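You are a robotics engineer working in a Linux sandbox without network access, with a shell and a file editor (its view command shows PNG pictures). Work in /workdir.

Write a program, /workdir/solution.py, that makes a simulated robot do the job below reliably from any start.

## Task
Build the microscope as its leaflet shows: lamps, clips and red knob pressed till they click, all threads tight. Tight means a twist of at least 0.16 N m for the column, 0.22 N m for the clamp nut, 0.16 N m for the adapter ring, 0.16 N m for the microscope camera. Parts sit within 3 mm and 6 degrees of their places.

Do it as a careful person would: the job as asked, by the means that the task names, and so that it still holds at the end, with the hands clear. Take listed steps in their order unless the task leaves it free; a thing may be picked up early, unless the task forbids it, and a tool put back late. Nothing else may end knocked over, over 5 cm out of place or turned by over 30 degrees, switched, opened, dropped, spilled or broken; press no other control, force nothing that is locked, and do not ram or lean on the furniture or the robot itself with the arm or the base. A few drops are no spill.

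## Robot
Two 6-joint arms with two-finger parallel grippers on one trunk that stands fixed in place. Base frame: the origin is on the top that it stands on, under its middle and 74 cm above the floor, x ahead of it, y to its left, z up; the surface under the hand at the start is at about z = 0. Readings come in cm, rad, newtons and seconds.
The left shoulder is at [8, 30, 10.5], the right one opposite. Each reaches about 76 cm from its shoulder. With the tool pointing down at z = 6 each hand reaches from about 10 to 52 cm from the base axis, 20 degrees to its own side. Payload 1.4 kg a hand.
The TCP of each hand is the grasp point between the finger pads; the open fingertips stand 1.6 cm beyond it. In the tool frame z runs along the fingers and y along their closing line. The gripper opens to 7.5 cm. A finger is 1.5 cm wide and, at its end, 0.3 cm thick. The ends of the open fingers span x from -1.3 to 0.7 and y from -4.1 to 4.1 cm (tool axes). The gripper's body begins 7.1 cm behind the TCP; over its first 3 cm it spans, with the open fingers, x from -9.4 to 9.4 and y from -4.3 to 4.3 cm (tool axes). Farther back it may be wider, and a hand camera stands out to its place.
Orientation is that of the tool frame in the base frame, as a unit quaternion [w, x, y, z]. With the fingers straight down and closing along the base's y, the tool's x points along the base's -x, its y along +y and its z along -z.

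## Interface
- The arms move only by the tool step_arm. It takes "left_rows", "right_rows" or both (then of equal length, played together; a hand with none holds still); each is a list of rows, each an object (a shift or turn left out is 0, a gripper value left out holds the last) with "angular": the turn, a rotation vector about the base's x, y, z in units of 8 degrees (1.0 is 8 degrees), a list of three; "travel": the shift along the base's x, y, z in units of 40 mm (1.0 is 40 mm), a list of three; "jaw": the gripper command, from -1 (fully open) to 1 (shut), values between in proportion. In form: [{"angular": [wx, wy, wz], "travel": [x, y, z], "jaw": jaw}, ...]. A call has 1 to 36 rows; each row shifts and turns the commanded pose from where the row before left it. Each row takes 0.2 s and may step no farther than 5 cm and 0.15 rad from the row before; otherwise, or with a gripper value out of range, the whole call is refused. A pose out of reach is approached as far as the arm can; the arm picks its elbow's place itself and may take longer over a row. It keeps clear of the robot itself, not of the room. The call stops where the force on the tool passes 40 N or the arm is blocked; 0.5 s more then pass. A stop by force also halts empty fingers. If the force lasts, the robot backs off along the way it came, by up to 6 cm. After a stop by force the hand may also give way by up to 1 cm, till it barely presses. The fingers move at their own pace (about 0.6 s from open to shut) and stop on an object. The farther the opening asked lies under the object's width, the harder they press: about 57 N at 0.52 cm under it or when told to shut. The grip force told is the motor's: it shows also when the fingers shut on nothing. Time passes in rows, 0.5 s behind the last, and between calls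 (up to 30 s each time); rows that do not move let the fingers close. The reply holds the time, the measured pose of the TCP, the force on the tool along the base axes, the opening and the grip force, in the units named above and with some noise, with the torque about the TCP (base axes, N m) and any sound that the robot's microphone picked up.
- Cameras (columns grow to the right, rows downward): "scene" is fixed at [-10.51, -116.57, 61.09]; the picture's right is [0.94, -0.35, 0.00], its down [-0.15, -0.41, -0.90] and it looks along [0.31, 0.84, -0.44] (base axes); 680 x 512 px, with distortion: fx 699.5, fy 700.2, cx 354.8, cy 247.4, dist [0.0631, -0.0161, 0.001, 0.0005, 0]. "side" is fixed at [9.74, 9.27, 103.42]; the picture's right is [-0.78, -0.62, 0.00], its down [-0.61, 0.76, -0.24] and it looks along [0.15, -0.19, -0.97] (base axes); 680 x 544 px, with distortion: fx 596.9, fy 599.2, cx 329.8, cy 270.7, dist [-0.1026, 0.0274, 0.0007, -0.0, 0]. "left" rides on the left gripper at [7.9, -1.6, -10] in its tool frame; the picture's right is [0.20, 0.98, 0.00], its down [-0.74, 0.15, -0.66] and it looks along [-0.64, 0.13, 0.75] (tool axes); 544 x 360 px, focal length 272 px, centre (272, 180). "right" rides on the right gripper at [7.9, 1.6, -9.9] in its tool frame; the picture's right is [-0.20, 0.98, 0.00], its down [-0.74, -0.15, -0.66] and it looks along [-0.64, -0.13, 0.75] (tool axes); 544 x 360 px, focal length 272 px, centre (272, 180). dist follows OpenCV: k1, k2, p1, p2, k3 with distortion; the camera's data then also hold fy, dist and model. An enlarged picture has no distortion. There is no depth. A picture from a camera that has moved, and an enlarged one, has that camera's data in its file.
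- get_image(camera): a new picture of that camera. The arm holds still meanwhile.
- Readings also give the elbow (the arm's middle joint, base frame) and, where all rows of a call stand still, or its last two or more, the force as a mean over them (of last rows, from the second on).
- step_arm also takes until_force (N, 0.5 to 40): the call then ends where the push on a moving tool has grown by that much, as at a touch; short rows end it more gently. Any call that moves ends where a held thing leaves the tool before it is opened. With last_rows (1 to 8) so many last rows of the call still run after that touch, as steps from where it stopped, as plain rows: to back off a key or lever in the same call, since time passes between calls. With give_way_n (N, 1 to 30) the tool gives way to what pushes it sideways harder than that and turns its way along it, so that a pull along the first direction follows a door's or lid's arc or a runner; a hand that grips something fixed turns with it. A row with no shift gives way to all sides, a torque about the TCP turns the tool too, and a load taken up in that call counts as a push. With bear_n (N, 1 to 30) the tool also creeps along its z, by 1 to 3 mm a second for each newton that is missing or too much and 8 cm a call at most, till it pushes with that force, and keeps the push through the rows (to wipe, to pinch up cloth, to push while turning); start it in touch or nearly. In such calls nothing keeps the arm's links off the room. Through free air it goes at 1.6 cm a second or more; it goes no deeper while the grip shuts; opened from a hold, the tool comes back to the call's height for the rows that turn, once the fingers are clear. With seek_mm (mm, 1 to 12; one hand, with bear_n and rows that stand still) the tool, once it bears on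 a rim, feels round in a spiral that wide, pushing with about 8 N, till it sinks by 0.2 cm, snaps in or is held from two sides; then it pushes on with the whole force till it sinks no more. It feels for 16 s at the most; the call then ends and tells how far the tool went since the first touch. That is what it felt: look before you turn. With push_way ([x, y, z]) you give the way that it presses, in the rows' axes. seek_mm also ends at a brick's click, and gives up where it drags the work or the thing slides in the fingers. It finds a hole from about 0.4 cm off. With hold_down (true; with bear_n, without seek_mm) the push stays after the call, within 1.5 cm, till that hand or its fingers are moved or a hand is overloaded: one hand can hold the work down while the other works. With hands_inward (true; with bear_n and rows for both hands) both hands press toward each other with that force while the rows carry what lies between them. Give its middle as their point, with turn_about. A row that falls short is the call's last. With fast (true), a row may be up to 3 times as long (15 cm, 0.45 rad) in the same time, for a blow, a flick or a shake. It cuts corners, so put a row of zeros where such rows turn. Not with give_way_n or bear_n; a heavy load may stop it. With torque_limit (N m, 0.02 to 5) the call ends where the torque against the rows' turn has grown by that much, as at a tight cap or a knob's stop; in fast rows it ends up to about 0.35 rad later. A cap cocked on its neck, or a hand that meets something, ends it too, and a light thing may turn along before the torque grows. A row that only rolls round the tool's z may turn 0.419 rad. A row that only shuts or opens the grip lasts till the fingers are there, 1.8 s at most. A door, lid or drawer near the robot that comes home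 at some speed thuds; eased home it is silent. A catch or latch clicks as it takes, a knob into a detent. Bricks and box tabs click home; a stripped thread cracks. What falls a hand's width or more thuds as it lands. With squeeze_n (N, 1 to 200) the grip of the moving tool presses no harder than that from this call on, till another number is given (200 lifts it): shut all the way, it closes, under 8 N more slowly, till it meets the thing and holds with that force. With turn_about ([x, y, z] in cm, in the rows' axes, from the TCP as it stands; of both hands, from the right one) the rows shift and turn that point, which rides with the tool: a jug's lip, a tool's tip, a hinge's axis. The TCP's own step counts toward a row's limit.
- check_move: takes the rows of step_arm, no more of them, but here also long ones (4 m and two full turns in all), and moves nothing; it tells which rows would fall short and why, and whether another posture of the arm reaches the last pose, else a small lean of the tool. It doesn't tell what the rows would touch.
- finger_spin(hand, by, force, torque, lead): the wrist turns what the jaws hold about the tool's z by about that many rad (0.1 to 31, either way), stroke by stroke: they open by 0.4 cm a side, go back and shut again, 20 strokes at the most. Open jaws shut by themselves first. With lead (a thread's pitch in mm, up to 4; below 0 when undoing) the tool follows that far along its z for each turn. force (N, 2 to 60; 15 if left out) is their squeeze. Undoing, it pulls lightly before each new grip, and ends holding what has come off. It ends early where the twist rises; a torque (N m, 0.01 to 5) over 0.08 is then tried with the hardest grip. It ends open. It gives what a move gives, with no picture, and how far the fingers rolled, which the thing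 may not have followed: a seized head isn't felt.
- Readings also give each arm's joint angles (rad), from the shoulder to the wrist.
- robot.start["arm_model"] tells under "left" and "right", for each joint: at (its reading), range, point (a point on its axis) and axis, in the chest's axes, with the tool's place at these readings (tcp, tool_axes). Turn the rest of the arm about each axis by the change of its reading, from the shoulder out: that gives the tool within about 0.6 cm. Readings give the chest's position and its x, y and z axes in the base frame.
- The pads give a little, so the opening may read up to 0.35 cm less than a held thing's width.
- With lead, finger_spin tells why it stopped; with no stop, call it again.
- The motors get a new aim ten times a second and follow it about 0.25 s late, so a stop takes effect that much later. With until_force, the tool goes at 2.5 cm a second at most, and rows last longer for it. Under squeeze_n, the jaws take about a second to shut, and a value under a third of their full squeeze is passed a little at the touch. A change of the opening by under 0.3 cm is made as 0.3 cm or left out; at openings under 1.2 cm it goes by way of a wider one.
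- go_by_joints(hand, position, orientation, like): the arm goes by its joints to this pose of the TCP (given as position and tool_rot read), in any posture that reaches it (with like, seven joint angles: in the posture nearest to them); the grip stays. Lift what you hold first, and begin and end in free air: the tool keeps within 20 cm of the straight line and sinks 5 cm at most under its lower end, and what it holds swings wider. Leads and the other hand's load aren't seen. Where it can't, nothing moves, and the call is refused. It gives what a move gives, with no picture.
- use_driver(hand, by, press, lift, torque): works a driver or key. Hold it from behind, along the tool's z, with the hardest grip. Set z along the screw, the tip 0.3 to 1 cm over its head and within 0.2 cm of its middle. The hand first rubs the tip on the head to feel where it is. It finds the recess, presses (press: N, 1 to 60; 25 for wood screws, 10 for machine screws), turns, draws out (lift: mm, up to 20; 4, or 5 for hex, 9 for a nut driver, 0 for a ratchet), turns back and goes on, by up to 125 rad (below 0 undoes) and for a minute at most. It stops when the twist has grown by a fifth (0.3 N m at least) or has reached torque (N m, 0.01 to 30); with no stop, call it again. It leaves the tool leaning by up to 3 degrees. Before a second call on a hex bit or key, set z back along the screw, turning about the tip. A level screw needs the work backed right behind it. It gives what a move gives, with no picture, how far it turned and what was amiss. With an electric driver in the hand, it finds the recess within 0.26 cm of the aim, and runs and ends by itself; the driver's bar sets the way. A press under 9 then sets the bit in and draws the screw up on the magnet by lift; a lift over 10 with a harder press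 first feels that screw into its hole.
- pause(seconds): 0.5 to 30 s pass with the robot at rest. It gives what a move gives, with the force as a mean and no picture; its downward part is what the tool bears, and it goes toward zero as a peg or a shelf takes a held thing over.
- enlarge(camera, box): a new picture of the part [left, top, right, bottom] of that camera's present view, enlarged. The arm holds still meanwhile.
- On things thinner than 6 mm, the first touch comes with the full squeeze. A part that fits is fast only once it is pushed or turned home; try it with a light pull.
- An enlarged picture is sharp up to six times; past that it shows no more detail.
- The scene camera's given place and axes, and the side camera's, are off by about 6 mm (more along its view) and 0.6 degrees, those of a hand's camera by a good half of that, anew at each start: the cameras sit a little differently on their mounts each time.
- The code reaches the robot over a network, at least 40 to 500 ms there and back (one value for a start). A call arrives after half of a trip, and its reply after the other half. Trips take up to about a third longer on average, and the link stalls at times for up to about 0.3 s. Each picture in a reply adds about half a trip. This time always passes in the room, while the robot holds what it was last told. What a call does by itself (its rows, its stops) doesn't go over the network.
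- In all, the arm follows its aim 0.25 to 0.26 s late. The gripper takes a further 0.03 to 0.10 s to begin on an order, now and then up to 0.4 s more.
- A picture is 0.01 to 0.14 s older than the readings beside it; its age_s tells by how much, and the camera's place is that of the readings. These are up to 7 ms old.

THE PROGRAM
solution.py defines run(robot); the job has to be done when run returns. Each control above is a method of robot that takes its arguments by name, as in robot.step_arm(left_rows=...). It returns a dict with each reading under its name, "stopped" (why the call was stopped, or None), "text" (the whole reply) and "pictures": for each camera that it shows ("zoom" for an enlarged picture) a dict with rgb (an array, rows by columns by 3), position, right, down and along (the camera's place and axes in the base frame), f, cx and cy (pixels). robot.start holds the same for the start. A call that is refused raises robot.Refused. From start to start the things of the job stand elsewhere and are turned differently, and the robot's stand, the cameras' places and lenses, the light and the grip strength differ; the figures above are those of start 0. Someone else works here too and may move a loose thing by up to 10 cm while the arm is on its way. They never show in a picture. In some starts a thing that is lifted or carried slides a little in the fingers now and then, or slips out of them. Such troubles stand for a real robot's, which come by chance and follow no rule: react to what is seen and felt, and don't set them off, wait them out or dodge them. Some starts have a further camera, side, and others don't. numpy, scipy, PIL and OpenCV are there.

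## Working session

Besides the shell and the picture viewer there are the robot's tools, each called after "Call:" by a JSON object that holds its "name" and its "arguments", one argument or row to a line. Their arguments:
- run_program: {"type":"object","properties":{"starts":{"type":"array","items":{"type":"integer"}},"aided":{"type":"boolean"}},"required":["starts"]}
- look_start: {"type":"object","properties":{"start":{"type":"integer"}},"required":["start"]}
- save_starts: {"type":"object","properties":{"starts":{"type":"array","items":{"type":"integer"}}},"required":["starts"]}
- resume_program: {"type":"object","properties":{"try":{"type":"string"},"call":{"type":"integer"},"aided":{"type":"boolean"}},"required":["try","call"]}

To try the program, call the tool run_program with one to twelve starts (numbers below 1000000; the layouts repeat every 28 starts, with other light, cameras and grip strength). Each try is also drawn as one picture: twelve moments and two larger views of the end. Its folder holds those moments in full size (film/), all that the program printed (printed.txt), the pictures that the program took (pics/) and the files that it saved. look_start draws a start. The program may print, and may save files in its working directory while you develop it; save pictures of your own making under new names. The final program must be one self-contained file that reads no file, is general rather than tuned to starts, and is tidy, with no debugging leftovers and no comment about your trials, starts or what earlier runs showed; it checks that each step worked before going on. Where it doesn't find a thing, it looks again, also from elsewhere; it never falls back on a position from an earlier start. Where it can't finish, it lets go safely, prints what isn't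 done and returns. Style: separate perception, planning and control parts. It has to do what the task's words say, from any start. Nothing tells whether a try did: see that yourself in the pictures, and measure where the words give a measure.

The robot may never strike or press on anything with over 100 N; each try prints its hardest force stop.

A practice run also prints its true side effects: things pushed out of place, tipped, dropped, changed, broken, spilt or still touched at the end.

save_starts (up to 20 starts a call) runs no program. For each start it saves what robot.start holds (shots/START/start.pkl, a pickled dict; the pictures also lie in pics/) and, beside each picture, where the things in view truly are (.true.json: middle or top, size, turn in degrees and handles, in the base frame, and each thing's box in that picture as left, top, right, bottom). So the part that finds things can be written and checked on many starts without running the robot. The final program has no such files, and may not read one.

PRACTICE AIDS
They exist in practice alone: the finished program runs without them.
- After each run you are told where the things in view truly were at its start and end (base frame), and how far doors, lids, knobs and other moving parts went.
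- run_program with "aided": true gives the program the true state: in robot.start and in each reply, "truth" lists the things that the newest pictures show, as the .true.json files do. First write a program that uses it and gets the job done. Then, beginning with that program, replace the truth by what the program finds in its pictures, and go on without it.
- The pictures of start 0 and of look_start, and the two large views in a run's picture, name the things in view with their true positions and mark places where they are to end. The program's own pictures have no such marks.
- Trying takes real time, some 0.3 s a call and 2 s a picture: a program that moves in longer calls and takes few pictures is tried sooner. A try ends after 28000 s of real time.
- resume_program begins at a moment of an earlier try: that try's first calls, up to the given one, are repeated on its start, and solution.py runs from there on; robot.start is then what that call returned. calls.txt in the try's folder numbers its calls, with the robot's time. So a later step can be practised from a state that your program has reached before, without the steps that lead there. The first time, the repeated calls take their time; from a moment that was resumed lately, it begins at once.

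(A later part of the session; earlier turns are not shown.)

```bash
cd /workdir && cat src/c_kit.py
```

```text
from b_solids import *

# =====================================================================================
# The kit.  Each part's origin is where its main axis meets its seat; z is up, and
# seen from the front of the microscope x points right and y away.
# =====================================================================================

COLUMN_AT, STAGE_AT, KNOB_AT = (0.0, 7.5), (0.0, -2.5), (5.8, -8.5)
CLIPS_AT, LAMPS_AT = ((-2.2, 1.8), (2.2, 1.8)), ((-5.8, 4.2), (5.8, 4.2))
TRAY_LAMPS, TRAY_CLIPS = ((-7.25, 2.25), (-2.5, 2.25)), ((2.5, 3.25), (7.0, 3.25))
TRAY_WASHER, TRAY_PLATE, TRAY_MONITOR, TRAY_COLUMN = (-6.2, -5.4), (2.0, -7.0), (3.0, 8.4), (-7.15, 8.1)
ARM_LENGTH = 10.0

SHAPES = {
    "base": Shape(
        slab((-8, 8), (-11, 11), (0.48, 2.0), 1.49, WHITE, 0.18),
        tube(3.05, 3.57, (2.0, 2.3), SLATE, STAGE_AT, 0.14),
        rod(1.7, (2.0, 2.58), STEEL, COLUMN_AT, 0.05), rod(0.48, (2.58, 4.05), STEEL, COLUMN_AT, 0.1),
        rod(0.8, (2.0, 2.28), STEEL, KNOB_AT), rod(0.3, (2.28, 3.32), STEEL, KNOB_AT, 0.12),
        *[tube(0.32, 0.8, (2.0, 3.19), BLACK, at, 0.12) for at in LAMPS_AT],
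        *[tube(0.22, 0.6, (2.0, 2.87), STEEL, at, 0.1) for at in CLIPS_AT]),
    "tray": Shape(
        slab((-9.5, 9.5), (-10, 10), (0, 0.6), 0.3, WOOD),
        *[tube(0.35, 0.8, (0.6, 1.9), WOOD, at) for at in TRAY_LAMPS],
        *[tube(0.25, 0.59, (0.6, 1.6), WOOD, at) for at in TRAY_CLIPS],
        rod(1.05, (0.6, 1.5), WOOD, TRAY_WASHER), rod(2.1, (0.6, 1.5), WOOD, TRAY_PLATE)),
    "knob": Shape(rod(1.11, (0, 1.67), RED, bevel=0.14)),
    "plate": Shape(rod(2.99, (0, 0.56), BLACK)),
    "clip": Shape(
        rod(0.58, (0, 1.24), STEEL, bevel=0.1), rod(0.2, (-0.7, 0), STEEL),
        Hull([(x, y, z + dz) for x in (-0.36, 0.36) for y, z in ((-0.4, 0.17), (-4.19, -0.12)) for dz in (-0.01, 0)],
             STEEL)),
    "lamp": Shape(
        rod(0.74, (0, 2.4), BLACK, bevel=0.14), rod(0.3, (-1.0, 0), BRASS), rod(0.26, (2.4, 4.61), BLACK),
        wire((0, 0, 4.61), (0, -0.3, 5.02), 0.26, BLACK), wire((0, -0.3, 5.02), (0, -1.0, 5.31), 0.26, BLACK),
        Lathe([(0, 0), (0.45, 0), (0.74, 0.29), (0.74, 1.98), (0.6, 1.98), (0, 1.98)], BLACK, (0, -1.0, 5.31),
              rot(EX * 120 * DEG), paint={4: WHITE})),
    "column": Shape(Lathe([(0, 0), (1.41, 0), (1.41, 4.97), (1.0, 4.97), (1.0, 17.98), (0.7, 18.28), (0.38, 18.28),
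                           (0.38, 19.86), (0.3, 19.98), (0, 19.98)], STEEL)),
    "collar": Shape(tube(1.05, 1.78, (0, 1.18), BLUE)),
    "lamp bracket": Shape(
        tube(1.04, 1.7, (0, 1.96), SLATE), box((-1.0, 1.0), (-6.8, -1.4), (0, 1.12), SLATE),
        Lathe([(2.28, 0), (3.3, 0), (3.3, 0.95), (3.0, 0.95), (2.86, 0.78), (2.86, 0.28), (2.28, 0.28), (2.28, 0)],
              SLATE, (0, -ARM_LENGTH, 0))),
    "spacer": Shape(tube(1.04, 1.5, (0, 4.47), BLACK)),
    "ring light": Shape(Lathe([(1.5, 0), (2.8, 0), (2.8, 2.19), (2.5, 2.19), (2.1, 2.19), (1.8, 2.19), (1.5, 1.88),
                               (1.5, 0)], WHITE, paint={3: BLACK})),
    "focus arm": Shape(
        tube(1.04, 1.8, (0, 3.96), WHITE), box((-1.48, 1.48), (-7.75, -1.55), (0, 2.93), WHITE),
        tube(1.94, 2.6, (0, 2.96), WHITE, (0, -ARM_LENGTH), 0.17),
        *[Lathe([(0, 1.48), (1.31, 1.48), (1.31, 2.65), (1.16, 2.8), (0, 2.8)], BLACK, (0, -4.5, 1.48),
                rot(EY * s * np.pi / 2)) for s in (-1, 1)]),
    "screen bracket": Shape(
        tube(1.04, 1.7, (0, 1.56), BLACK), box((1.3, 15.43), (-1.15, 1.15), (0, 0.66), BLACK),
        *[box((3.5, 15.43), y, (0.66, 1.76), BLACK) for y in ((-1.15, -0.74), (0.74, 1.15))],
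        *[box(x, (-1.15, 1.15), (0.66, 1.76), BLACK) for x in ((3.5, 3.92), (15.02, 15.43))]),
    "washer": Shape(tube(0.45, 1.5, (0, 0.28), BRASS)),
    "nut": Shape(Lathe([(0, 0), (1.19, 0), (1.19, 0.8), (1.8, 0.8), (1.8, 2.08), (1.6, 2.28), (0, 2.28)], BLACK)),
    "lens": Shape(Lathe([(0, 0), (1.5, 0), (1.5, 1.0), (1.9, 1.42), (1.9, 1.86), (1.9, 2.08), (1.9, 5.97), (2.2, 5.97),
                         (2.2, 6.48), (1.71, 6.48), (1.71, 8.89), (1.21, 8.89), (1.21, 9.34), (1.09, 9.46),
                         (0.9, 9.46), (0, 9.46)], BLACK,
                        paint={4: BRASS, 6: STEEL, 7: STEEL, 8: STEEL, 11: STEEL, 12: STEEL, 13: STEEL})),
    "adapter": Shape(Lathe([(0, 0), (1.8, 0), (1.8, 1.78), (1.21, 1.78), (1.21, 2.23), (1.09, 2.35), (0.9, 2.35),
                            (0, 2.35)], STEEL, paint={6: BLACK})),
    "camera": Shape(
        rod(1.58, (0, 0.95), BLACK), slab((-2.32, 2.32), (-2.32, 2.32), (0.95, 4.18), 0.3, BLUE),
        *[box((-1.7, 1.7), (0.6 * k - 0.11, 0.6 * k + 0.11), (4.18, 4.2), BLACK) for k in np.arange(-2.5, 3)]),
    "monitor": Shape(box((-5.45, 5.45), (-0.7, 0.7), (0, 7.15), STEEL),
                     box((-4.98, 4.98), (-0.72, -0.7), (1.75, 6.75), BLACK)),
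}


# How the parts on the tray stand on it, and how the others lie on the table: yaw and its range either way.
ON_TRAY = {
    "plate": upright(*TRAY_PLATE, 1.5), "washer": upright(*TRAY_WASHER, 1.5), "column": upright(*TRAY_COLUMN, 0.6),
    "monitor": upright(*TRAY_MONITOR, 0.8),
    **{f"lamp {i + 1}": upright(*at, 1.9) for i, at in enumerate(TRAY_LAMPS)},
    **{f"clip {i + 1}": upright(*at, 1.6) for i, at in enumerate(TRAY_CLIPS)}}
ON_TABLE = {"base": (-90, 24), "tray": (-90, 24), "focus arm": (-90, 30), "lamp bracket": (-90, 30),
            "screen bracket": (-90, 36), "ring light": (0, 0), "lens": (0, 0), "camera": (0, 87), "collar": (0, 0),
            "knob": (0, 0), "spacer": (0, 0), "nut": (0, 0), "adapter": (0, 0)}
SHAPES["full tray"] = Shape(*SHAPES["tray"].solids, *[
    solid.moved(ON_TRAY[name]) for name in ("plate", "washer", "lamp 1", "lamp 2")
    for solid in SHAPES[name.rstrip(" 12")].solids])


def kind(name):
    return name.rstrip(" 12")


def shape_of(name):
    return SHAPES[kind(name)]


# =====================================================================================
# The robot's own shape.  Hand parts are in the tool frame.
# =====================================================================================

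OPEN = 7.5
FINGER_TIP = [(0.61, 0, 1.44), (0.61, 0.29, 1.44), (-0.57, 0, 1.44), (-0.57, 0.29, 1.44)]
FINGER_WAIST = [(0.5, 0.04, -0.84), (0.5, 0.73, -0.84), (-2.53, 0.04, -0.84), (-2.53, 0.45, -0.84)]
FINGER_ROOT = [(0.71, 0.38, -5.7), (0.71, 2.49, -5.7), (-7.17, 0.44, -5.7), (-7.17, 1.68, -5.7)]
CAMERA_MOUNT = {
    "left": pose((7.896, -1.64, -10.035), Rotation.from_matrix(np.transpose(
        [(0.203, 0.9792, 0), (-0.7385, 0.1531, -0.6566), (-0.643, 0.1332, 0.7542)])).as_matrix()),
    "right": pose((7.901, 1.629, -9.914), Rotation.from_matrix(np.transpose(
        [(-0.2027, 0.9792, 0), (-0.7385, -0.1529, -0.6567), (-0.6431, -0.1331, 0.7542)])).as_matrix())}
LINK_RADIUS = 3.6
MAST = Shape(rod(5.0, (0, 8), BLACK), rod(2.8, (8, 60), BLACK))


def camera_stalk(hand):
    return np.array([(-1.6, -0.5 * SIDE[hand], -13.0), (8.9, -1.8 * SIDE[hand], -11.1)])


@lru_cache(64)
def fingers_shape(opening):
    return Shape(*[Hull((np.array(corners) + (0, opening / 2, 0)) * (1, side, 1), BLACK) for side in (-1, 1)
                   for corners in (FINGER_TIP + FINGER_WAIST, FINGER_WAIST + FINGER_ROOT)])


@lru_cache(64)
def palm_shape(opening):
    half = max(4.7, opening / 2 + 2.6)
    return Shape(box((-9.4, 0.9), (-half, half), (-8.5, -5.3), BLACK), rod(2.9, (-19.5, -8.5), BLACK, (-4.4, 0)),
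                 box((-9.4, -7.3), (-2, 2), (-11.5, -8.5), BLACK))


@lru_cache(2)
def camera_shape(hand):
    root, end = camera_stalk(hand)
    return Shape(wire(root, end, 0.7, BLACK), wire(end - (1.5, 0, 0), end + (1.5, 0, 0), 1.8, BLACK))


@lru_cache(8)
def link_shape(length):
    return Shape(rod(LINK_RADIUS, (-3, length + 3), BLACK))


def skeleton(hand, q):
    """The tool's pose, and points along the arm: foot, shoulder, elbow, wrist, knuckle and the end of its motor."""
    tool, points, axes = chain(hand, q)
    return tool, np.vstack([points[:5], points[4] + 6.2 * SIDE[hand] * axes[4]])


def link_things(hand, q):
    """The links of an arm as (shape, place) pairs."""
    points = skeleton(hand, q)[1]
    return [(link_shape(round(np.linalg.norm(b - a))), frame_along(a, b)) for a, b in zip(points, points[1:])]
```

```bash
cd /workdir && cat src/a_geometry.py src/e_belief.py
```

```text
import re
from copy import copy
from functools import lru_cache

import cv2
import numpy as np
from scipy.spatial import ConvexHull, cKDTree
from scipy.spatial.transform import Rotation

# =====================================================================================
# Geometry.  Lengths in cm, angles in rad; a pose is a 4 x 4 matrix.
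# =====================================================================================

EX, EY, EZ = np.eye(3)
DEG = np.pi / 180


def unit(v):
    v = np.asarray(v, float)
    return v / (np.linalg.norm(v, axis=-1, keepdims=True) + 1e-12)


def rot(v):
    """Rotation matrix of a rotation vector."""
    return cv2.Rodrigues(np.asarray(v, float).reshape(3, 1))[0]


def rotvec(m):
    return Rotation.from_matrix(m[:3, :3]).as_rotvec()


def pose(position=(0, 0, 0), turn=None):
    t = np.eye(4)
    t[:3, 3] = position
    if turn is not None:
        t[:3, :3] = turn
    return t


def upright(x, y, z=0.0, yaw=0.0):
    return pose((x, y, z), rot(EZ * yaw))


def inv(t):
    return pose(-t[:3, :3].T @ t[:3, 3], t[:3, :3].T)


def apply(t, points):
    return np.asarray(points, float) @ t[:3, :3].T + t[:3, 3]


def shifted(t, by):
    return pose(t[:3, 3] + by, t[:3, :3])


def turned(t, turn, about):
    """The pose t after a turn (rotation vector) about a point."""
    r = rot(turn)
    return pose(about + r @ (t[:3, 3] - about), r @ t[:3, :3])


def twist(x):
    """The pose of a small shift x[:3] and turn x[3:]."""
    return pose(x[:3], rot(x[3:]))


def untwist(t):
    return np.r_[t[:3, 3], rotvec(t)]


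def carry(t):
    """The 6 x 6 matrix that takes a twist out of the frame t."""
    r, (x, y, z) = t[:3, :3], t[:3, 3]
    return np.block([[r, np.array([[0, -z, y], [z, 0, -x], [-y, x, 0]]) @ r], [np.zeros((3, 3)), r]])


def frame_along(a, b):
    """A frame at a whose z points to b."""
    z = unit(np.subtract(b, a))
    x = unit(np.cross(EY if abs(z[1]) < 0.9 else EX, z))
    return pose(a, np.array([x, np.cross(z, x), z]).T)


def blend(a, b, s):
    return pose(a[:3, 3] + s * (b[:3, 3] - a[:3, 3]),
                rot(s * rotvec(b[:3, :3] @ a[:3, :3].T)) @ a[:3, :3])


def gap(a, b):
    """Distance and angle between two poses."""
    return np.linalg.norm(a[:3, 3] - b[:3, 3]), np.linalg.norm(rotvec(a[:3, :3] @ b[:3, :3].T))


def yaw_of(t):
    return np.arctan2(t[1, 0], t[0, 0])


def tilt_of(t):
    return np.arccos(np.clip(t[2, 2], -1, 1))


def wrap(a, period=2 * np.pi):
    return (a + period / 2) % period - period / 2


def tool_turn(heading, lean=0.0, roll=0.0):
    """Tool axes with the fingers down, leaning toward the heading, the camera on the near side."""
    return rot(EZ * heading) @ rot(EY * (np.pi - lean)) @ rot(EZ * roll)


# =====================================================================================
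# Arm kinematics.  Joints: base, shoulder, elbow, wrist pitch, wrist yaw, wrist roll.
# =====================================================================================

SIDE = {"left": 1.0, "right": -1.0}
OTHER = {"left": "right", "right": "left"}
JOINT_LOW = np.array([-2.583, -1.536, 0.035, -1.536, 0.035, -2.059])
JOINT_HIGH = np.array([3.019, 2.059, 3.054, 1.536, 3.107, 2.059])
SHOULDER_OUT, SHOULDER_UP, UPPER_ARM, WRIST_LINK = 2.0, 10.5, 26.4, 7.4
FOREARM, FOREARM_BEND = np.hypot(24.5, 6.0), np.arctan2(6.0, 24.5)
TCP_FROM_WRIST = np.array([4.4, 0.0, 16.63])


def arm_foot(hand):
    return np.array([6.0, 30.0 * SIDE[hand], 0.0])


def chain(hand, q):
    """Tool pose, and a point on each joint's axis and the axis itself."""
    s = -SIDE[hand]
    plane = rot(EZ * s * q[0])
    out, across = plane[:, 0], plane[:, 1]

    def along(angle):
        return out * np.sin(angle) + EZ * np.cos(angle)

    shoulder = arm_foot(hand) + SHOULDER_OUT * out + SHOULDER_UP * EZ
    elbow = shoulder + UPPER_ARM * along(q[1])
    wrist = elbow + FOREARM * along(q[1] + q[2] - FOREARM_BEND)
    pitch = q[1] + q[2] + q[3]
    knuckle = wrist + WRIST_LINK * along(pitch)
    r5 = plane @ rot(EY * pitch) @ rot(EX * s * (q[4] - np.pi / 2))
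    r6 = r5 @ rot(EZ * s * q[5])
    points = np.array([arm_foot(hand), shoulder, elbow, wrist, knuckle, knuckle])
    axes = np.array([s * EZ, across, across, across, s * r5[:, 0], s * r5[:, 2]])
    return pose(knuckle + r6 @ TCP_FROM_WRIST, r6), points, axes


def joints_for(hand, tool):
    """Joint angles for a tool pose, or None where the arm is too short."""
    s = -SIDE[hand]
    r = tool[:3, :3]
    knuckle = tool[:3, 3] - r @ TCP_FROM_WRIST - arm_foot(hand)
    heading = np.arctan2(knuckle[1], knuckle[0])
    m = rot(-EZ * heading) @ r
    pitch = np.arctan2(m[0, 2], m[2, 2]) % (2 * np.pi)
    swing = -np.arcsin(np.clip(m[1, 2], -1, 1))
    roll = np.arctan2(m[1, 0], m[1, 1])
    out = np.hypot(knuckle[0], knuckle[1]) - SHOULDER_OUT - WRIST_LINK * np.sin(pitch)
    up = knuckle[2] - SHOULDER_UP - WRIST_LINK * np.cos(pitch)
    c = (out * out + up * up - UPPER_ARM ** 2 - FOREARM ** 2) / (2 * UPPER_ARM * FOREARM)
    if abs(c) >= 1:
        return None
    bend = np.arccos(c)
    shoulder = np.arctan2(out, up) - np.arctan2(FOREARM * np.sin(bend), UPPER_ARM + FOREARM * c)
    elbow = bend + FOREARM_BEND
    return np.array([s * heading, shoulder, elbow, pitch - shoulder - elbow, np.pi / 2 + s * swing, s * roll])


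def joint_room(q):
    """How far the joints are from their ends."""
    return -1.0 if q is None else min((q - JOINT_LOW).min(), (JOINT_HIGH - q).min())


def gravity_torques(hand, q):
    """The torque (N m) that the arm's weight puts on each joint."""
    tool, points, axes = chain(hand, q)
    middles = np.array([(points[1] + points[2]) / 2, (points[2] + points[3]) / 2, points[3], points[4],
                        points[4] + 5 * tool[:3, 2]])
    weights = np.array([1.2, 1.0, 0.45, 0.4, 0.6])[:, None] * 0.0981
    return np.array([axes[j] @ np.cross((weights * (middles - points[j]))[max(j - 1, 0):].sum(0), -EZ)
                     for j in range(6)])


def weight_torques(hand, q):
    """The torque (N m) on each joint from a weight of one newton at the TCP."""
    tool, points, axes = chain(hand, q)
    return (axes * np.cross(tool[:3, 3] - points, -EZ)).sum(1) / 100
from d_sight import *

# =====================================================================================
# Perception, part 2: one Kalman filter over the arms' errors and the places of things.
# =====================================================================================


def spread(shift, turn):
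    """Covariance of a twist from standard deviations (cm, degrees), each one number or three."""
    return np.diag(np.r_[np.broadcast_to(shift, 3), np.broadcast_to(turn, 3) * DEG] ** 2)


class ArmError:
    """True joint angles less read ones: offsets, sag under weight, play, and a rest that drifts with posture."""

    DRIFT = np.array([0.05, 0.05, 0.05, 0.08, 0.08, 0.08]) * DEG
    DOUBT = np.r_[np.array([1.2, 1.5, 1.5, 2.0, 2.0, 2.0, 0.1, 0.15, 0.5, 0.5, 0.1, 0.05, 0.05]) * DEG, DRIFT]
    FREE_JOINTS = [0, 4, 5]

    def __init__(self, hand):
        self.hand, self.q, self.side_of_play = hand, None, np.zeros(6)
        self.x = np.zeros(len(self.DOUBT))

    def terms(self, q):
        eye = np.eye(6)
        return np.c_[eye, np.diag(gravity_torques(self.hand, q))[:, 1:5],
                     np.diag(-self.side_of_play)[:, self.FREE_JOINTS], eye]

    def true_joints(self, q=None):
        q = self.q if q is None else q
        return q + self.terms(q) @ self.x

    def read_joints(self, true):
        q = true - self.terms(true) @ self.x
        return true - self.terms(q) @ self.x

    def slopes(self):
        _, points, axes = chain(self.hand, self.true_joints())
        return np.c_[np.cross(points, axes), axes].T @ self.terms(self.q)


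class Belief:
    """Frames hang on each other, on the table (None) or on a wrist (the hand's name)."""

    def __init__(self):
        self.cov, self.slots = np.zeros((0, 0)), {}
        self.local, self.parent = {}, {}
        self.errors = {hand: ArmError(hand) for hand in SIDE}
        self.opening = dict.fromkeys(SIDE, OPEN)
        for hand in SIDE:
            self.renew(hand, np.diag(ArmError.DOUBT ** 2))
            self.put(hand + " fingers", np.eye(4), spread(0.04, 0.1), hand)
            self.put(hand + " eye", CAMERA_MOUNT[hand], spread((0.19, 0.19, 0.42), 0.25), hand)

    def renew(self, name, cov):
        if name not in self.slots:
            self.slots[name] = slice(len(self.cov), len(self.cov) + len(cov))
            self.cov = np.pad(self.cov, (0, len(cov)))
        slot = self.slots[name]
        self.cov[slot], self.cov[:, slot] = 0, 0
        self.cov[slot, slot] = cov

    def put(self, name, local, doubt, parent=None):
        """Set a frame afresh on its parent."""
        self.renew(name, doubt)
        self.local[name], self.parent[name] = local, parent

    def hang(self, name, parent):
        """Hang a frame on another parent where it is."""
        change = self.slopes(name, parent)
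        self.local[name], self.parent[name] = inv(self.place(parent)) @ self.place(name), parent
        slot = self.slots[name]
        self.cov[slot] = change @ self.cov
        self.cov[:, slot] = self.cov @ change.T

    def loosen(self, name, doubt):
        self.cov[self.slots[name], self.slots[name]] += doubt

    def forget(self, name):
        self.local.pop(name, None)

    def knows(self, name):
        return name in self.local

    def names(self):
        return [name for name in self.local if kind(name) in SHAPES]

    def root(self, name):
        """The thing on the table, or the hand, that a frame hangs on in the end."""
        while name not in SIDE and self.parent[name] is not None:
            name = self.parent[name]
        return name

    def held(self, hand):
        return [name for name in self.names() if self.root(name) == hand]

    def things(self, leave_out=()):
        return [(shape_of(name), self.place(name)) for name in self.names() if name not in leave_out]

    def hand_things(self, hand, tool=None, opening=None):
        tool = self.place(hand + " fingers") if tool is None else tool
        opening = round(self.opening[hand] if opening is None else opening, 1)
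        return [(fingers_shape(opening), tool), (palm_shape(opening), tool)]

    def arm_things(self, hand, q=None):
        q = self.errors[hand].true_joints() if q is None else q
        tool = chain(hand, q)[0]
        return [*self.hand_things(hand, tool), (camera_shape(hand), tool), *link_things(hand, q)]

    def place(self, name):
        if name is None:
            return np.eye(4)
        if name in SIDE:
            return chain(name, self.errors[name].true_joints())[0]
        return self.place(self.parent[name]) @ self.local[name]

    def world_slopes(self, name):
        slopes = np.zeros((6, len(self.cov)))
        while name is not None and name not in SIDE:
            slopes[:, self.slots[name]] = carry(self.place(name))
            name = self.parent[name]
        if name is not None:
            slopes[:, self.slots[name]] = self.errors[name].slopes()
        return slopes

    def slopes(self, name, seen_from):
        """How the state moves a frame against another one, as a twist of the first."""
        return carry(inv(self.place(name))) @ (self.world_slopes(name) - self.world_slopes(seen_from))

    def doubt(self, name, seen_from):
        slopes = self.slopes(name, seen_from)
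        return slopes @ self.cov @ slopes.T

    def read_joints(self, hand, q):
        error = self.errors[hand]
        if error.q is not None and np.abs(q - error.q).max() < 0.0015:
            return
        if error.q is not None:
            error.side_of_play = np.clip(error.side_of_play + (q - error.q) / (0.15 * DEG), -1, 1)
            kept = np.exp(-np.abs(q - error.q) / 0.25 - np.abs(q - error.q).max() / 0.6)
            rows = np.arange(self.slots[hand].stop - 6, self.slots[hand].stop)
            error.x[-6:] *= kept
            self.cov[rows] *= kept[:, None]
            self.cov[:, rows] *= kept
            self.cov[rows, rows] += (1 - kept ** 2) * ArmError.DRIFT ** 2 + (q != error.q) * 0.0003 ** 2
        error.q = q

    def shift(self, x):
        for name, slot in self.slots.items():
            if name in SIDE:
                self.errors[name].x += x[slot]
            elif name in self.local:
                self.local[name] = self.local[name] @ twist(x[slot])

    def fuse(self, name, seen_from, relative, information, pull=np.zeros(6)):
        """Take in a measurement of a frame's place in another frame."""
        total = np.zeros(len(self.cov))
        for _ in range(3):
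            slopes = self.slopes(name, seen_from)
            miss = untwist(inv(self.place(name)) @ self.place(seen_from) @ relative) + slopes @ total
            gain = self.cov @ slopes.T @ np.linalg.inv(np.eye(6) + information @ slopes @ self.cov @ slopes.T)
            step = gain @ (information @ miss + pull) - total
            self.shift(step)
            total += step
        self.cov = self.cov - gain @ information @ slopes @ self.cov
        self.cov = (self.cov + self.cov.T) / 2
```

```bash
cd /workdir && cat src/d_sight.py src/f_find.py
```

```text
from c_kit import *

# =====================================================================================
# Perception, part 1: pictures, and shapes fitted to their edges.
# =====================================================================================


class View:
    """One picture of a hand's camera."""

    def __init__(self, picture, hand, camera, hidden_by=()):
        self.rgb, self.hand, self.camera, self.hidden_by = picture["rgb"], hand, camera, list(hidden_by)
        self.f, self.centre = float(picture["f"]), np.array([picture["cx"], picture["cy"]]) - 0.5
        self.size = np.array(self.rgb.shape[1::-1])
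        self.tone = cv2.GaussianBlur(np.log(self.rgb.astype(np.float32) + 25), (0, 0), 0.8)
        self.level = cv2.GaussianBlur(self.rgb.astype(np.float32) / 255, (0, 0), 0.7)

    def reduced(self, times):
        small = cv2.resize(self.rgb, None, fx=1 / times, fy=1 / times, interpolation=cv2.INTER_AREA)
        cx, cy = (self.centre + 0.5) / times
        return View(dict(rgb=small, f=self.f / times, cx=cx, cy=cy), self.hand, self.camera, self.hidden_by)

    def project(self, points):
        c = apply(inv(self.camera), points)
        return self.centre + self.f * c[..., :2] / np.maximum(c[..., 2:], 1e-3)

    def rays(self, pixels):
        return unit(np.c_[(pixels - self.centre) / self.f, np.ones(len(pixels))]) @ self.camera[:3, :3].T

    def inside(self, pixels, margin=2):
        return ((pixels > margin) & (pixels < self.size - 1 - margin)).all(-1)

    def sample(self, pixels, image=None):
        image = self.tone if image is None else image
        flat = pixels.reshape(-1, 2).astype(np.float32)
        padded = np.vstack([flat, np.zeros((-len(flat) % 1024 or 1024, 2), np.float32)]).reshape(-1, 1024, 2)
        values = cv2.remap(image, padded, None, cv2.INTER_LINEAR, borderMode=cv2.BORDER_REPLICATE)
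        return values.reshape(padded.size // 2, -1)[:len(flat)].reshape(*pixels.shape[:-1], values[0, 0].size)

    def motion(self, place, points):
        """How the pixels of a thing's points move with a twist of the thing: (point, 2, 6)."""
        local = inv(self.camera) @ place
        c = apply(local, points)
        slope = np.zeros((len(c), 2, 3))
        slope[:, 0, 0] = slope[:, 1, 1] = 1
        slope[:, :, 2] = -c[:, :2] / c[:, 2:]
        slope = (slope * self.f / c[:, 2, None, None]) @ local[:3, :3]
        return np.concatenate([slope, np.cross(points[:, None], slope)], axis=2)

    def pixel_size(self, point):
        """The length that a pixel spans at a point."""
        return max(apply(inv(self.camera), point)[2], 5.0) / self.f


class Outline:
    """The edges of a shape that should show in a view, with the colour step expected at each."""

    def __init__(self, view, shape, place, around=(), most=300, rim_only=False):
        eye, scale = view.camera[:3, 3], view.pixel_size(apply(place, shape.middle))
        points, tangents = shape.edges(place, eye, 3.0 * scale)
        keep = np.flatnonzero(view.inside(view.project(apply(place, points)), 4))
        keep = keep[thinned(len(keep), 3 * most)]
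        points, tangents = points[keep], tangents[keep]
        world = apply(place, points)
        pixels = view.project(world)
        normals = unit(view.project(world + 0.01 * tangents @ place[:3, :3].T) - pixels)[:, ::-1] * (1, -1)
        probes = np.vstack([pixels + k * normals for k in (0, -1.2, 1.2, -2.6, 2.6)])
        things = [(shape, place), *around, *view.hidden_by]
        length, which, colour = (a.reshape(5, len(points), *a.shape[1:]) for a in cast(things, eye, view.rays(probes)))
        depth = np.linalg.norm(world - eye, axis=1)
        covered = (which[1:] > 0) & (length[1:] < depth - 0.3 - 6 * scale)
        seen = (length[0] > depth - 0.06 - 2 * scale) & ~covered.any(0)
        tone = np.log(colour + 25)
        step = tone[2] - tone[1]
        steady = (np.abs(tone[3] - tone[1]).max(1) < 0.12) & (np.abs(tone[4] - tone[2]).max(1) < 0.12)
        free = (which[1] < 0) != (which[2] < 0)
        dark = np.where((which[1] < 0)[:, None], colour[2], colour[1]).max(1) < 90
        step[free] = np.where(dark[free, None], np.where(which[1, free] < 0, -0.5, 0.5)[:, None], 0)
        strength = np.linalg.norm(step, axis=1)
        jump = np.abs(np.minimum(length[1], 1e3) - np.minimum(length[2], 1e3)) > 0.6 + 12 * scale
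        plain = free if rim_only else free | (strength > 0.2) | jump & (strength > 0.1)
        keep = np.flatnonzero(seen & steady & plain)
        keep = keep[thinned(len(keep), most)]
        self.view, self.points, self.normals = view, points[keep], normals[keep]
        self.firm = (free | (np.abs(colour[2] - colour[1]).max(1) > 40))[keep]
        self.step = np.where((strength[keep] > 0.45)[:, None], unit(step[keep]), 0)

    def strength(self, change):
        return np.where(self.step.any(1), np.maximum((change * self.step).sum(-1), 0), np.linalg.norm(change, axis=-1))

    def response(self, pixels, width=1.0):
        """How well, from 0 to 1, the picture shows each edge at these pixels (..., edge, 2), give or take a width."""
        across = 0.8 * width * self.normals
        change = self.strength(self.view.sample(pixels + across) - self.view.sample(pixels - across))
        return np.minimum(change / (0.2 * width ** 0.3), 1)

    def match(self, pixels, span):
        """For each edge the offset along its normal of the likeliest step in the picture (nan if none)."""
        offsets = np.arange(-np.ceil(span) - 1, np.ceil(span) + 1.01, 0.5)
        spots = pixels + offsets[:, None, None] * self.normals
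        along, level = self.normals[:, ::-1] * (1, -1), self.view.level
        r = self.strength(sum(self.view.sample(spots + k * along + 0.8 * self.normals, level)
                              - self.view.sample(spots + k * along - 0.8 * self.normals, level) for k in (-1, 0, 1)) / 3)
        peak = (r[1:-1] >= r[:-2]) & (r[1:-1] > r[2:]) & (r[1:-1] > 0.022)
        near = np.exp(-0.5 * (offsets[1:-1, None] / (0.6 * span + 0.5)) ** 2)
        merit = np.where(peak, np.sqrt(np.minimum(r[1:-1], 0.25)) * near, 0)
        best, column = merit.argmax(0) + 1, np.arange(len(pixels))
        a, b, c = r[best - 1, column], r[best, column], r[best + 1, column]
        found = offsets[best] + 0.25 * (a - c) / np.minimum(a - 2 * b + c, -1e-9)
        return np.where(merit.max(0) > 0, found, np.nan)


def thinned(count, most):
    return np.linspace(0, count - 1, min(count, most)).astype(int)


class Fit:
    """A shape's place as a picture shows it, starting from a guess and the guess's covariance.

    place is the result, information and pull its weight and gradient as twists of the shape, share the part
    of its edges that were found, and surprise how far it lies from the guess in standard deviations."""

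    def __init__(self, view, shape, guess, doubt, around=(), rim_only=False):
        self.view, self.place, self.share, self.count, self.surprise = view, guess, 0.0, 0, 0.0
        scale = view.pixel_size(apply(guess, shape.middle))
        self.tolerance = max(1.0, 0.04 / scale)
        left = self.hunt(shape, doubt, around, rim_only)
        outline = Outline(view, shape, self.place, around, 150, rim_only)
        if len(outline.points) < 12:
            return
        weight = np.linalg.inv(doubt + 1e-9 * np.eye(6))
        slopes = np.einsum("ni,nij->nj", outline.normals, view.motion(self.place, outline.points))
        span = min(2.5 * np.sqrt(np.einsum("ni,ij,nj->n", slopes, left, slopes).max()), 14)
        for span in np.geomspace(max(span, 3 * self.tolerance), 2 * self.tolerance, 3 if span < 7 else 5):
            outline = Outline(view, shape, self.place, around, 300, rim_only)
            if len(outline.points) < 12:
                return
            offsets = outline.match(view.project(apply(self.place, outline.points)), span)
            slopes = np.einsum("ni,nij->nj", outline.normals, view.motion(self.place, outline.points))
            found, offsets = np.isfinite(offsets), np.nan_to_num(offsets)
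            away, x = untwist(inv(guess) @ self.place), np.zeros(6)
            for width in (0.6, 0.4, 0.3, 0.3):
                w = found / (1 + ((offsets - slopes @ x) / (width * span)) ** 2) ** 2 / (0.45 * span) ** 2
                self.information = slopes.T @ (slopes * w[:, None])
                x = np.linalg.solve(self.information + weight, slopes.T @ (w * offsets) - weight @ away)
            self.place, misses = self.place @ twist(x), offsets - slopes @ x
        self.pull, self.count = slopes.T @ (w * misses), len(misses)
        self.share = np.average(found & (np.abs(misses) < self.tolerance), weights=0.2 + 0.8 * outline.firm)
        self.surprise = np.sqrt((away + x) @ weight @ (away + x))
        self.blur(shape, scale)

    def hunt(self, shape, doubt, around, rim_only):
        """Try the outline at the places that the doubt allows, from coarse to fine; tells the doubt that is left."""
        for _ in range(4):
            values, vectors = np.linalg.eigh(doubt)
            root = vectors * np.sqrt(np.maximum(values, 0))
            outline = Outline(self.view, shape, self.place, around, 100, rim_only)
            if len(outline.points) < 12:
                break
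            slopes = np.einsum("ni,nij->nj", outline.normals, self.view.motion(self.place, outline.points)) @ root
            _, gains, ways = np.linalg.svd(slopes / np.sqrt(len(slopes)), full_matrices=False)
            if gains[0] < 1.3 * self.tolerance:
                break
            step = 1.3
            while np.prod(1 + 2 * np.floor(3.2 * gains / step)) > 9000:
                step *= 1.15
            counts = np.floor(3.2 * gains / step)
            grid = np.stack(np.meshgrid(*[np.arange(-n, n + 1) * step / gain for n, gain in zip(counts, gains + 1e-9)]), -1)
            grid = grid.reshape(-1, 6)[(grid.reshape(-1, 6) ** 2).sum(1) < 13]
            twists = grid @ ways @ root.T
            turns = Rotation.from_rotvec(twists[:, 3:]).as_matrix()
            pixels = self.view.project(apply(self.place, outline.points @ turns.transpose(0, 2, 1) + twists[:, None, :3]))
            merit = outline.response(pixels, max(1.0, 0.55 * step)).mean(1) - 0.008 * (grid ** 2).sum(1)
            self.place = self.place @ twist(twists[merit.argmax()])
            root = root @ ways.T * np.minimum(1, 0.6 * step / (gains + 1e-9))
            doubt = root @ root.T
        return doubt

    def blur(self, shape, scale):
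        """Allow for errors that all edges share: those of the shape's measures and of the picture's sharpness."""
        sight = shape.middle - apply(inv(self.place), self.view.camera[:3, 3])
        slack = np.hypot(0.012, 0.12 * scale)
        floor = np.diag(np.repeat([slack, 1.3 * slack / shape.reach], 3) ** 2)
        floor[:3, :3] += np.outer(sight, sight) * (1.3 * slack / shape.reach) ** 2
        about = carry(pose(shape.middle))
        soften = np.linalg.inv(np.eye(6) + self.information @ about @ floor @ about.T)
        self.information, self.pull = soften @ self.information, soften @ self.pull
from e_belief import *

# =====================================================================================
# Perception, part 3: searching a picture for a thing whose place is not known.
# =====================================================================================

PICTURE, FOCAL = np.array([544, 360]), 272.4
WORK_AREA = ((9.0, 53.0), (-58.0, 37.0))


class Paint:
    """Spots on a shape and round it, with the colour that the shape has there."""

    def __init__(self, view, shape, place, around=(), most=14):
        eye, middle = view.camera[:3, 3], apply(place, shape.middle)
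        corners = view.project(apply(place, shape.skin(1.0)))
        low, high = corners.min(0), corners.max(0)
        step = np.sqrt(np.prod(high - low)) / 36
        grid = np.stack(np.meshgrid(*[np.arange(a - 6 * step, b + 6 * step, step) for a, b in zip(low, high)]), -1)
        rays = view.rays(grid.reshape(-1, 2))
        length, which, colour = cast([(shape, place), *around], eye, rays)
        tone = np.log(colour + 25).astype(np.float32)
        picture, own, near = tone.reshape(*grid.shape[:2], 3), (which == 0).reshape(grid.shape[:2]), np.ones((3, 3), np.uint8)
        even = (cv2.dilate(picture, near) - cv2.erode(picture, near)).max(2) < 0.3
        inner = np.flatnonzero(cv2.erode(np.uint8(own), near) & even)
        apart = cv2.distanceTransform(np.uint8(~own), cv2.DIST_L2, 3).ravel()
        outer = np.flatnonzero((apart > 2.5) & (apart < 4.5) & (which < 0))
        hue = np.round((tone[inner, 0] - tone[inner, 2]) / 0.8) + 5 * (colour[inner].max(1) < 90)
        groups = sorted([inner[hue == h] for h in np.unique(hue)], key=len, reverse=True)
        groups = [g for g in groups if len(g) > 0.03 * len(inner)]
        random = np.random.default_rng(0)
        groups = [random.permutation(g)[:most if i == 0 else most // 3] for i, g in enumerate(groups)]
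        groups.append(random.permutation(outer)[:most // 2])
        spots = np.concatenate(groups)
        depth = np.where(which[spots] == 0, length[spots], np.linalg.norm(middle - eye))
        self.points = apply(inv(place), eye + depth[:, None] * rays[spots])
        self.group = np.repeat(np.arange(len(groups)), [len(g) for g in groups])
        self.tone, self.around = tone[spots], self.group == len(groups) - 1
        self.tone[self.around] = np.median(tone[groups[0]], axis=0)

    def agreement(self, view, pixels, free):
        """How well, from 0 to 1, the picture has these colours at the pixels (..., spot, 2) that are free."""
        miss = view.sample(pixels) - self.tone
        light = miss.mean(-1)
        hue = ((miss - light[..., None]) ** 2).sum(-1) / (0.17 + 0.3 * self.tone.std(1)) ** 2
        like = np.exp(-0.5 * (hue + (np.maximum(np.abs(light + 0.05) - 0.3, 0) / 0.2) ** 2))
        shares = [((like * free)[..., self.group == g].sum(-1) + 0.25) / (free[..., self.group == g].sum(-1) + 0.5)
                  for g in range(self.group.max() + 1)]
        merit = shares[0] * (1 - 0.5 * shares[-1])
        for share in shares[1:-1] if self.around.any() else ():
            merit = merit * (0.5 + 0.5 * share)
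        return merit


def free_map(view, things):
    """A coarse picture that is 1 where no thing is in the way."""
    grid = np.stack(np.meshgrid(*[np.arange(2, n, 4) for n in view.size]), -1)
    free = cast(things, view.camera[:3, 3], view.rays(grid.reshape(-1, 2)))[1] < 0
    return cv2.erode(np.uint8(free.reshape(grid.shape[:2])), np.ones((2, 2)))


def is_free(view, free, pixels):
    cells = np.clip((pixels + 0.5) * free.shape[::-1] / view.size, 0, np.subtract(free.shape[::-1], 1)).astype(int)
    return view.inside(pixels, 1) & (free[cells[..., 1], cells[..., 0]] > 0)


def scan(view, shape, rests, area, free, most=3):
    """The likeliest places of a shape in a view; rests are the poses that it may have over a point of the table."""
    eye = view.camera[:3, 3]
    size = np.ptp(apply(rests[0], shape.skin(1.0)), axis=0)
    step = max(0.05 * size[:2].max(), 0.18)
    spots = np.stack(np.meshgrid(*[np.arange(*span, step) for span in area], [0.0]), -1).reshape(-1, 3)
    lifted = spots + EZ * apply(rests[0], shape.middle)[2]
    spots = spots[is_free(view, free, view.project(lifted)) & (unit(eye - lifted)[:, 2] > 0.35)]
    if not len(spots):
        return []
    rests = [shifted(rest, -apply(rest, shape.middle) * (1, 1, 0)) for rest in rests]
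    small = view.reduced(int(np.clip(0.9 * step / view.pixel_size(np.median(spots, axis=0)), 1, 6)))
    tiles = np.unique(np.round(unit(eye - spots)[:, :2] / np.clip(2.6 / size[2], 0.3, 3)), axis=0, return_inverse=True)[1].ravel()
    hopes = []
    for tile in range(tiles.max() + 1):
        some = spots[tiles == tile]
        for index, rest in enumerate(rests):
            if index % 6 == 0:
                paint = Paint(view, shape, shifted(rests[min(index + 3, len(rests) - 1)], some.mean(0)))
            pixels = small.project(apply(rest, paint.points) + some[:, None])
            shown = is_free(small, free, pixels)
            merit = paint.agreement(small, pixels, shown) * np.minimum(shown.mean(1) / 0.7, 1) ** 2
            hopes += [(merit[i], index, some[i]) for i in np.argsort(-merit)[:600] if merit[i] > 0.15]
    bunches = {}
    for merit, index, spot in sorted(hopes, key=lambda hope: -hope[0])[:4000]:
        bunches.setdefault((index // 6, *np.round(spot[:2] / 7)), []).append((merit, shifted(rests[index], spot)))
    peaks = []
    for bunch in [bunch[:200] for bunch in bunches.values()][:14]:
        outline = Outline(small, shape, bunch[0][1], most=80)
        if len(outline.points) >= 12:
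            pixels = small.project(np.array([apply(place, outline.points) for _, place in bunch]))
            merits = outline.response(pixels).mean(1) * np.sqrt([merit for merit, _ in bunch])
            peaks.append((merits.max(), bunch[merits.argmax()][1]))
    best = []
    for merit, place in sorted(peaks, key=lambda peak: -peak[0]):
        if all(gap(place, other)[0] > 1.0 or gap(place, other)[1] > 0.4 for _, other in best):
            best.append((merit, place))
    return [place for merit, place in best[:most] if merit > 0.6 * best[0][0]]


def in_plane(place, shift, yaw, height=0.02, tilt=0.15):
    """Covariance of a thing that stands on something level."""
    turn = carry(pose(turn=place[:3, :3].T))
    return turn @ spread((shift, shift, height), (tilt, tilt, yaw)) @ turn.T


def likeness(fit, shape, around=()):
    """How much, from 0 to 1, a fit looks like the thing itself."""
    if fit.count < 20:
        return 0.0
    view, paint = fit.view, Paint(fit.view, shape, fit.place, [*around, *fit.view.hidden_by], 45)
    pixels = view.project(apply(fit.place, paint.points))
    skin = apply(fit.place, shape.skin(1.0))
    skin = skin[thinned(len(skin), 150)]
    shown = view.inside(view.project(skin)).mean() * share_seen(view.camera[:3, 3], skin, [*around, *view.hidden_by])
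    return (fit.share * np.sqrt(paint.agreement(view, pixels, view.inside(pixels)))
            * min(1, shown / (0.6 if shape.reach > 10 else 0.8)))


class Eyes:
    """Takes pictures with the hands' cameras and keeps the belief in step with them."""

    def __init__(self, robot, belief):
        self.robot, self.belief, self.hints = robot, belief, {}

    def view(self, picture, hand):
        belief = self.belief
        return View(picture, hand, belief.place(hand + " eye"), self.in_the_way(hand))

    def in_the_way(self, hand):
        """What a hand's camera sees of the robot."""
        belief = self.belief
        own_arm = link_things(hand, belief.errors[hand].true_joints())[:2]
        return [*belief.hand_things(hand), *own_arm, *belief.arm_things(OTHER[hand]), (MAST, np.eye(4))]

    def picture(self, hand):
        return self.view(self.robot.get_image(camera=hand)["pictures"][hand], hand)

    def close_up(self, hand, points, margin=1.0):
        """An enlarged picture round some points."""
        local = apply(inv(self.belief.place(hand + " eye")), points)
        pixels = PICTURE / 2 + FOCAL * local[:, :2] / np.maximum(local[:, 2:], 1)
        size = np.ptp(pixels, axis=0) + 2 * margin * FOCAL / max(local[:, 2].min(), 5)
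        size = PICTURE * np.clip((size / PICTURE).max(), 1 / 5, 1)
        if size[0] > 0.8 * PICTURE[0]:
            return self.picture(hand)
        corner = np.clip((pixels.min(0) + pixels.max(0) - size) / 2, 0, PICTURE - size)
        reply = self.robot.enlarge(camera=hand, box=[int(a) for a in (*corner, *(corner + size))])
        return self.view(reply["pictures"]["zoom"], hand)

    def fit(self, view, name, shape=None, **options):
        belief, eye = self.belief, view.hand + " eye"
        view.camera = belief.place(eye)
        view.hidden_by = self.in_the_way(view.hand)
        if name.endswith("fingers"):
            view.hidden_by = view.hidden_by[1:]
        return Fit(view, shape or shape_of(name), belief.place(name), belief.doubt(name, eye),
                   belief.things([name]), **options)

    def accept(self, name, fit):
        view = fit.view
        self.belief.fuse(name, view.hand + " eye", inv(view.camera) @ fit.place, fit.information, fit.pull)

    def measure(self, view, name, least=0.62):
        """Fit a known thing in a view and take the result in if it is sound."""
        fit = self.fit(view, name)
        fit.sound = fit.count >= 25 and fit.share >= least and fit.surprise < 5.5
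        if fit.sound:
            self.accept(name, fit)
        return fit

    def measure_fingers(self, view):
        name, opening = view.hand + " fingers", self.belief.opening[view.hand]
        fit = self.fit(view, name, fingers_shape(round(opening, 2)), rim_only=True)
        if fit.share > 0.75 and fit.surprise < 5.5:
            self.accept(name, fit)

    def measure_all(self, view):
        """Fit the known things that a view shows fairly large, the surest first."""
        belief = self.belief
        shown = [name for name in belief.names()
                 if view.inside(view.project(apply(belief.place(name), shape_of(name).middle)), -20)
                 and shape_of(name).reach > 12 * view.pixel_size(belief.place(name)[:3, 3])]
        return {name: self.measure(view, name, 0.7) for name in sorted(shown, key=lambda n: -shape_of(n).reach)}

    def search(self, view, name, rests=None, area=WORK_AREA, sure=0.62):
        """Look for a thing anywhere in a view; an unsure sighting is kept as a hint."""
        belief, eye = self.belief, view.hand + " eye"
        shape = SHAPES["full tray"] if name == "tray" else shape_of(name)
        if rests is None:
            middle, wide = ON_TABLE[name]
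            rests = [upright(0, 0, 0, yaw * DEG) for yaw in np.arange(middle - wide, middle + wide + 1, 6)]
        view.camera, others = belief.place(eye), belief.things([name])
        trials = []
        for place in scan(view, shape, rests, area, free_map(view, view.hidden_by + others)):
            belief.put(name, place, in_plane(place, 0.1 * shape.reach + 0.2, 4))
            if not any(other.distance(at, apply(place, shape.skin(1.0)), 0) < -0.35 for other, at in others):
                fit = self.fit(view, name, shape)
                trials.append((likeness(fit, shape, others), fit))
            belief.forget(name)
        merit, fit = max(trials, key=lambda trial: trial[0], default=(0, None))
        if merit > max(0.3, self.hints.get(name, (0,))[0]):
            self.hints[name] = merit, apply(fit.place, shape.middle)
        if merit < sure:
            return False
        place = min(rests, key=lambda rest: gap(rest, fit.place)[1])
        place = shifted(turned(place, EZ * rotvec(fit.place @ inv(place))[2], place[:3, 3]), fit.place[:3, 3] * (1, 1, 0))
        belief.put(name, place, in_plane(place, 5, 8))
        self.accept(name, fit)
        self.hints.pop(name, None)
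        if name == "tray":
            for part, local in ON_TRAY.items():
                belief.put(part, local, spread((0.15, 0.15, 0.03), 2.5 if "lamp" in part else (0.5, 0.5, 2.5)), "tray")
        return True
```

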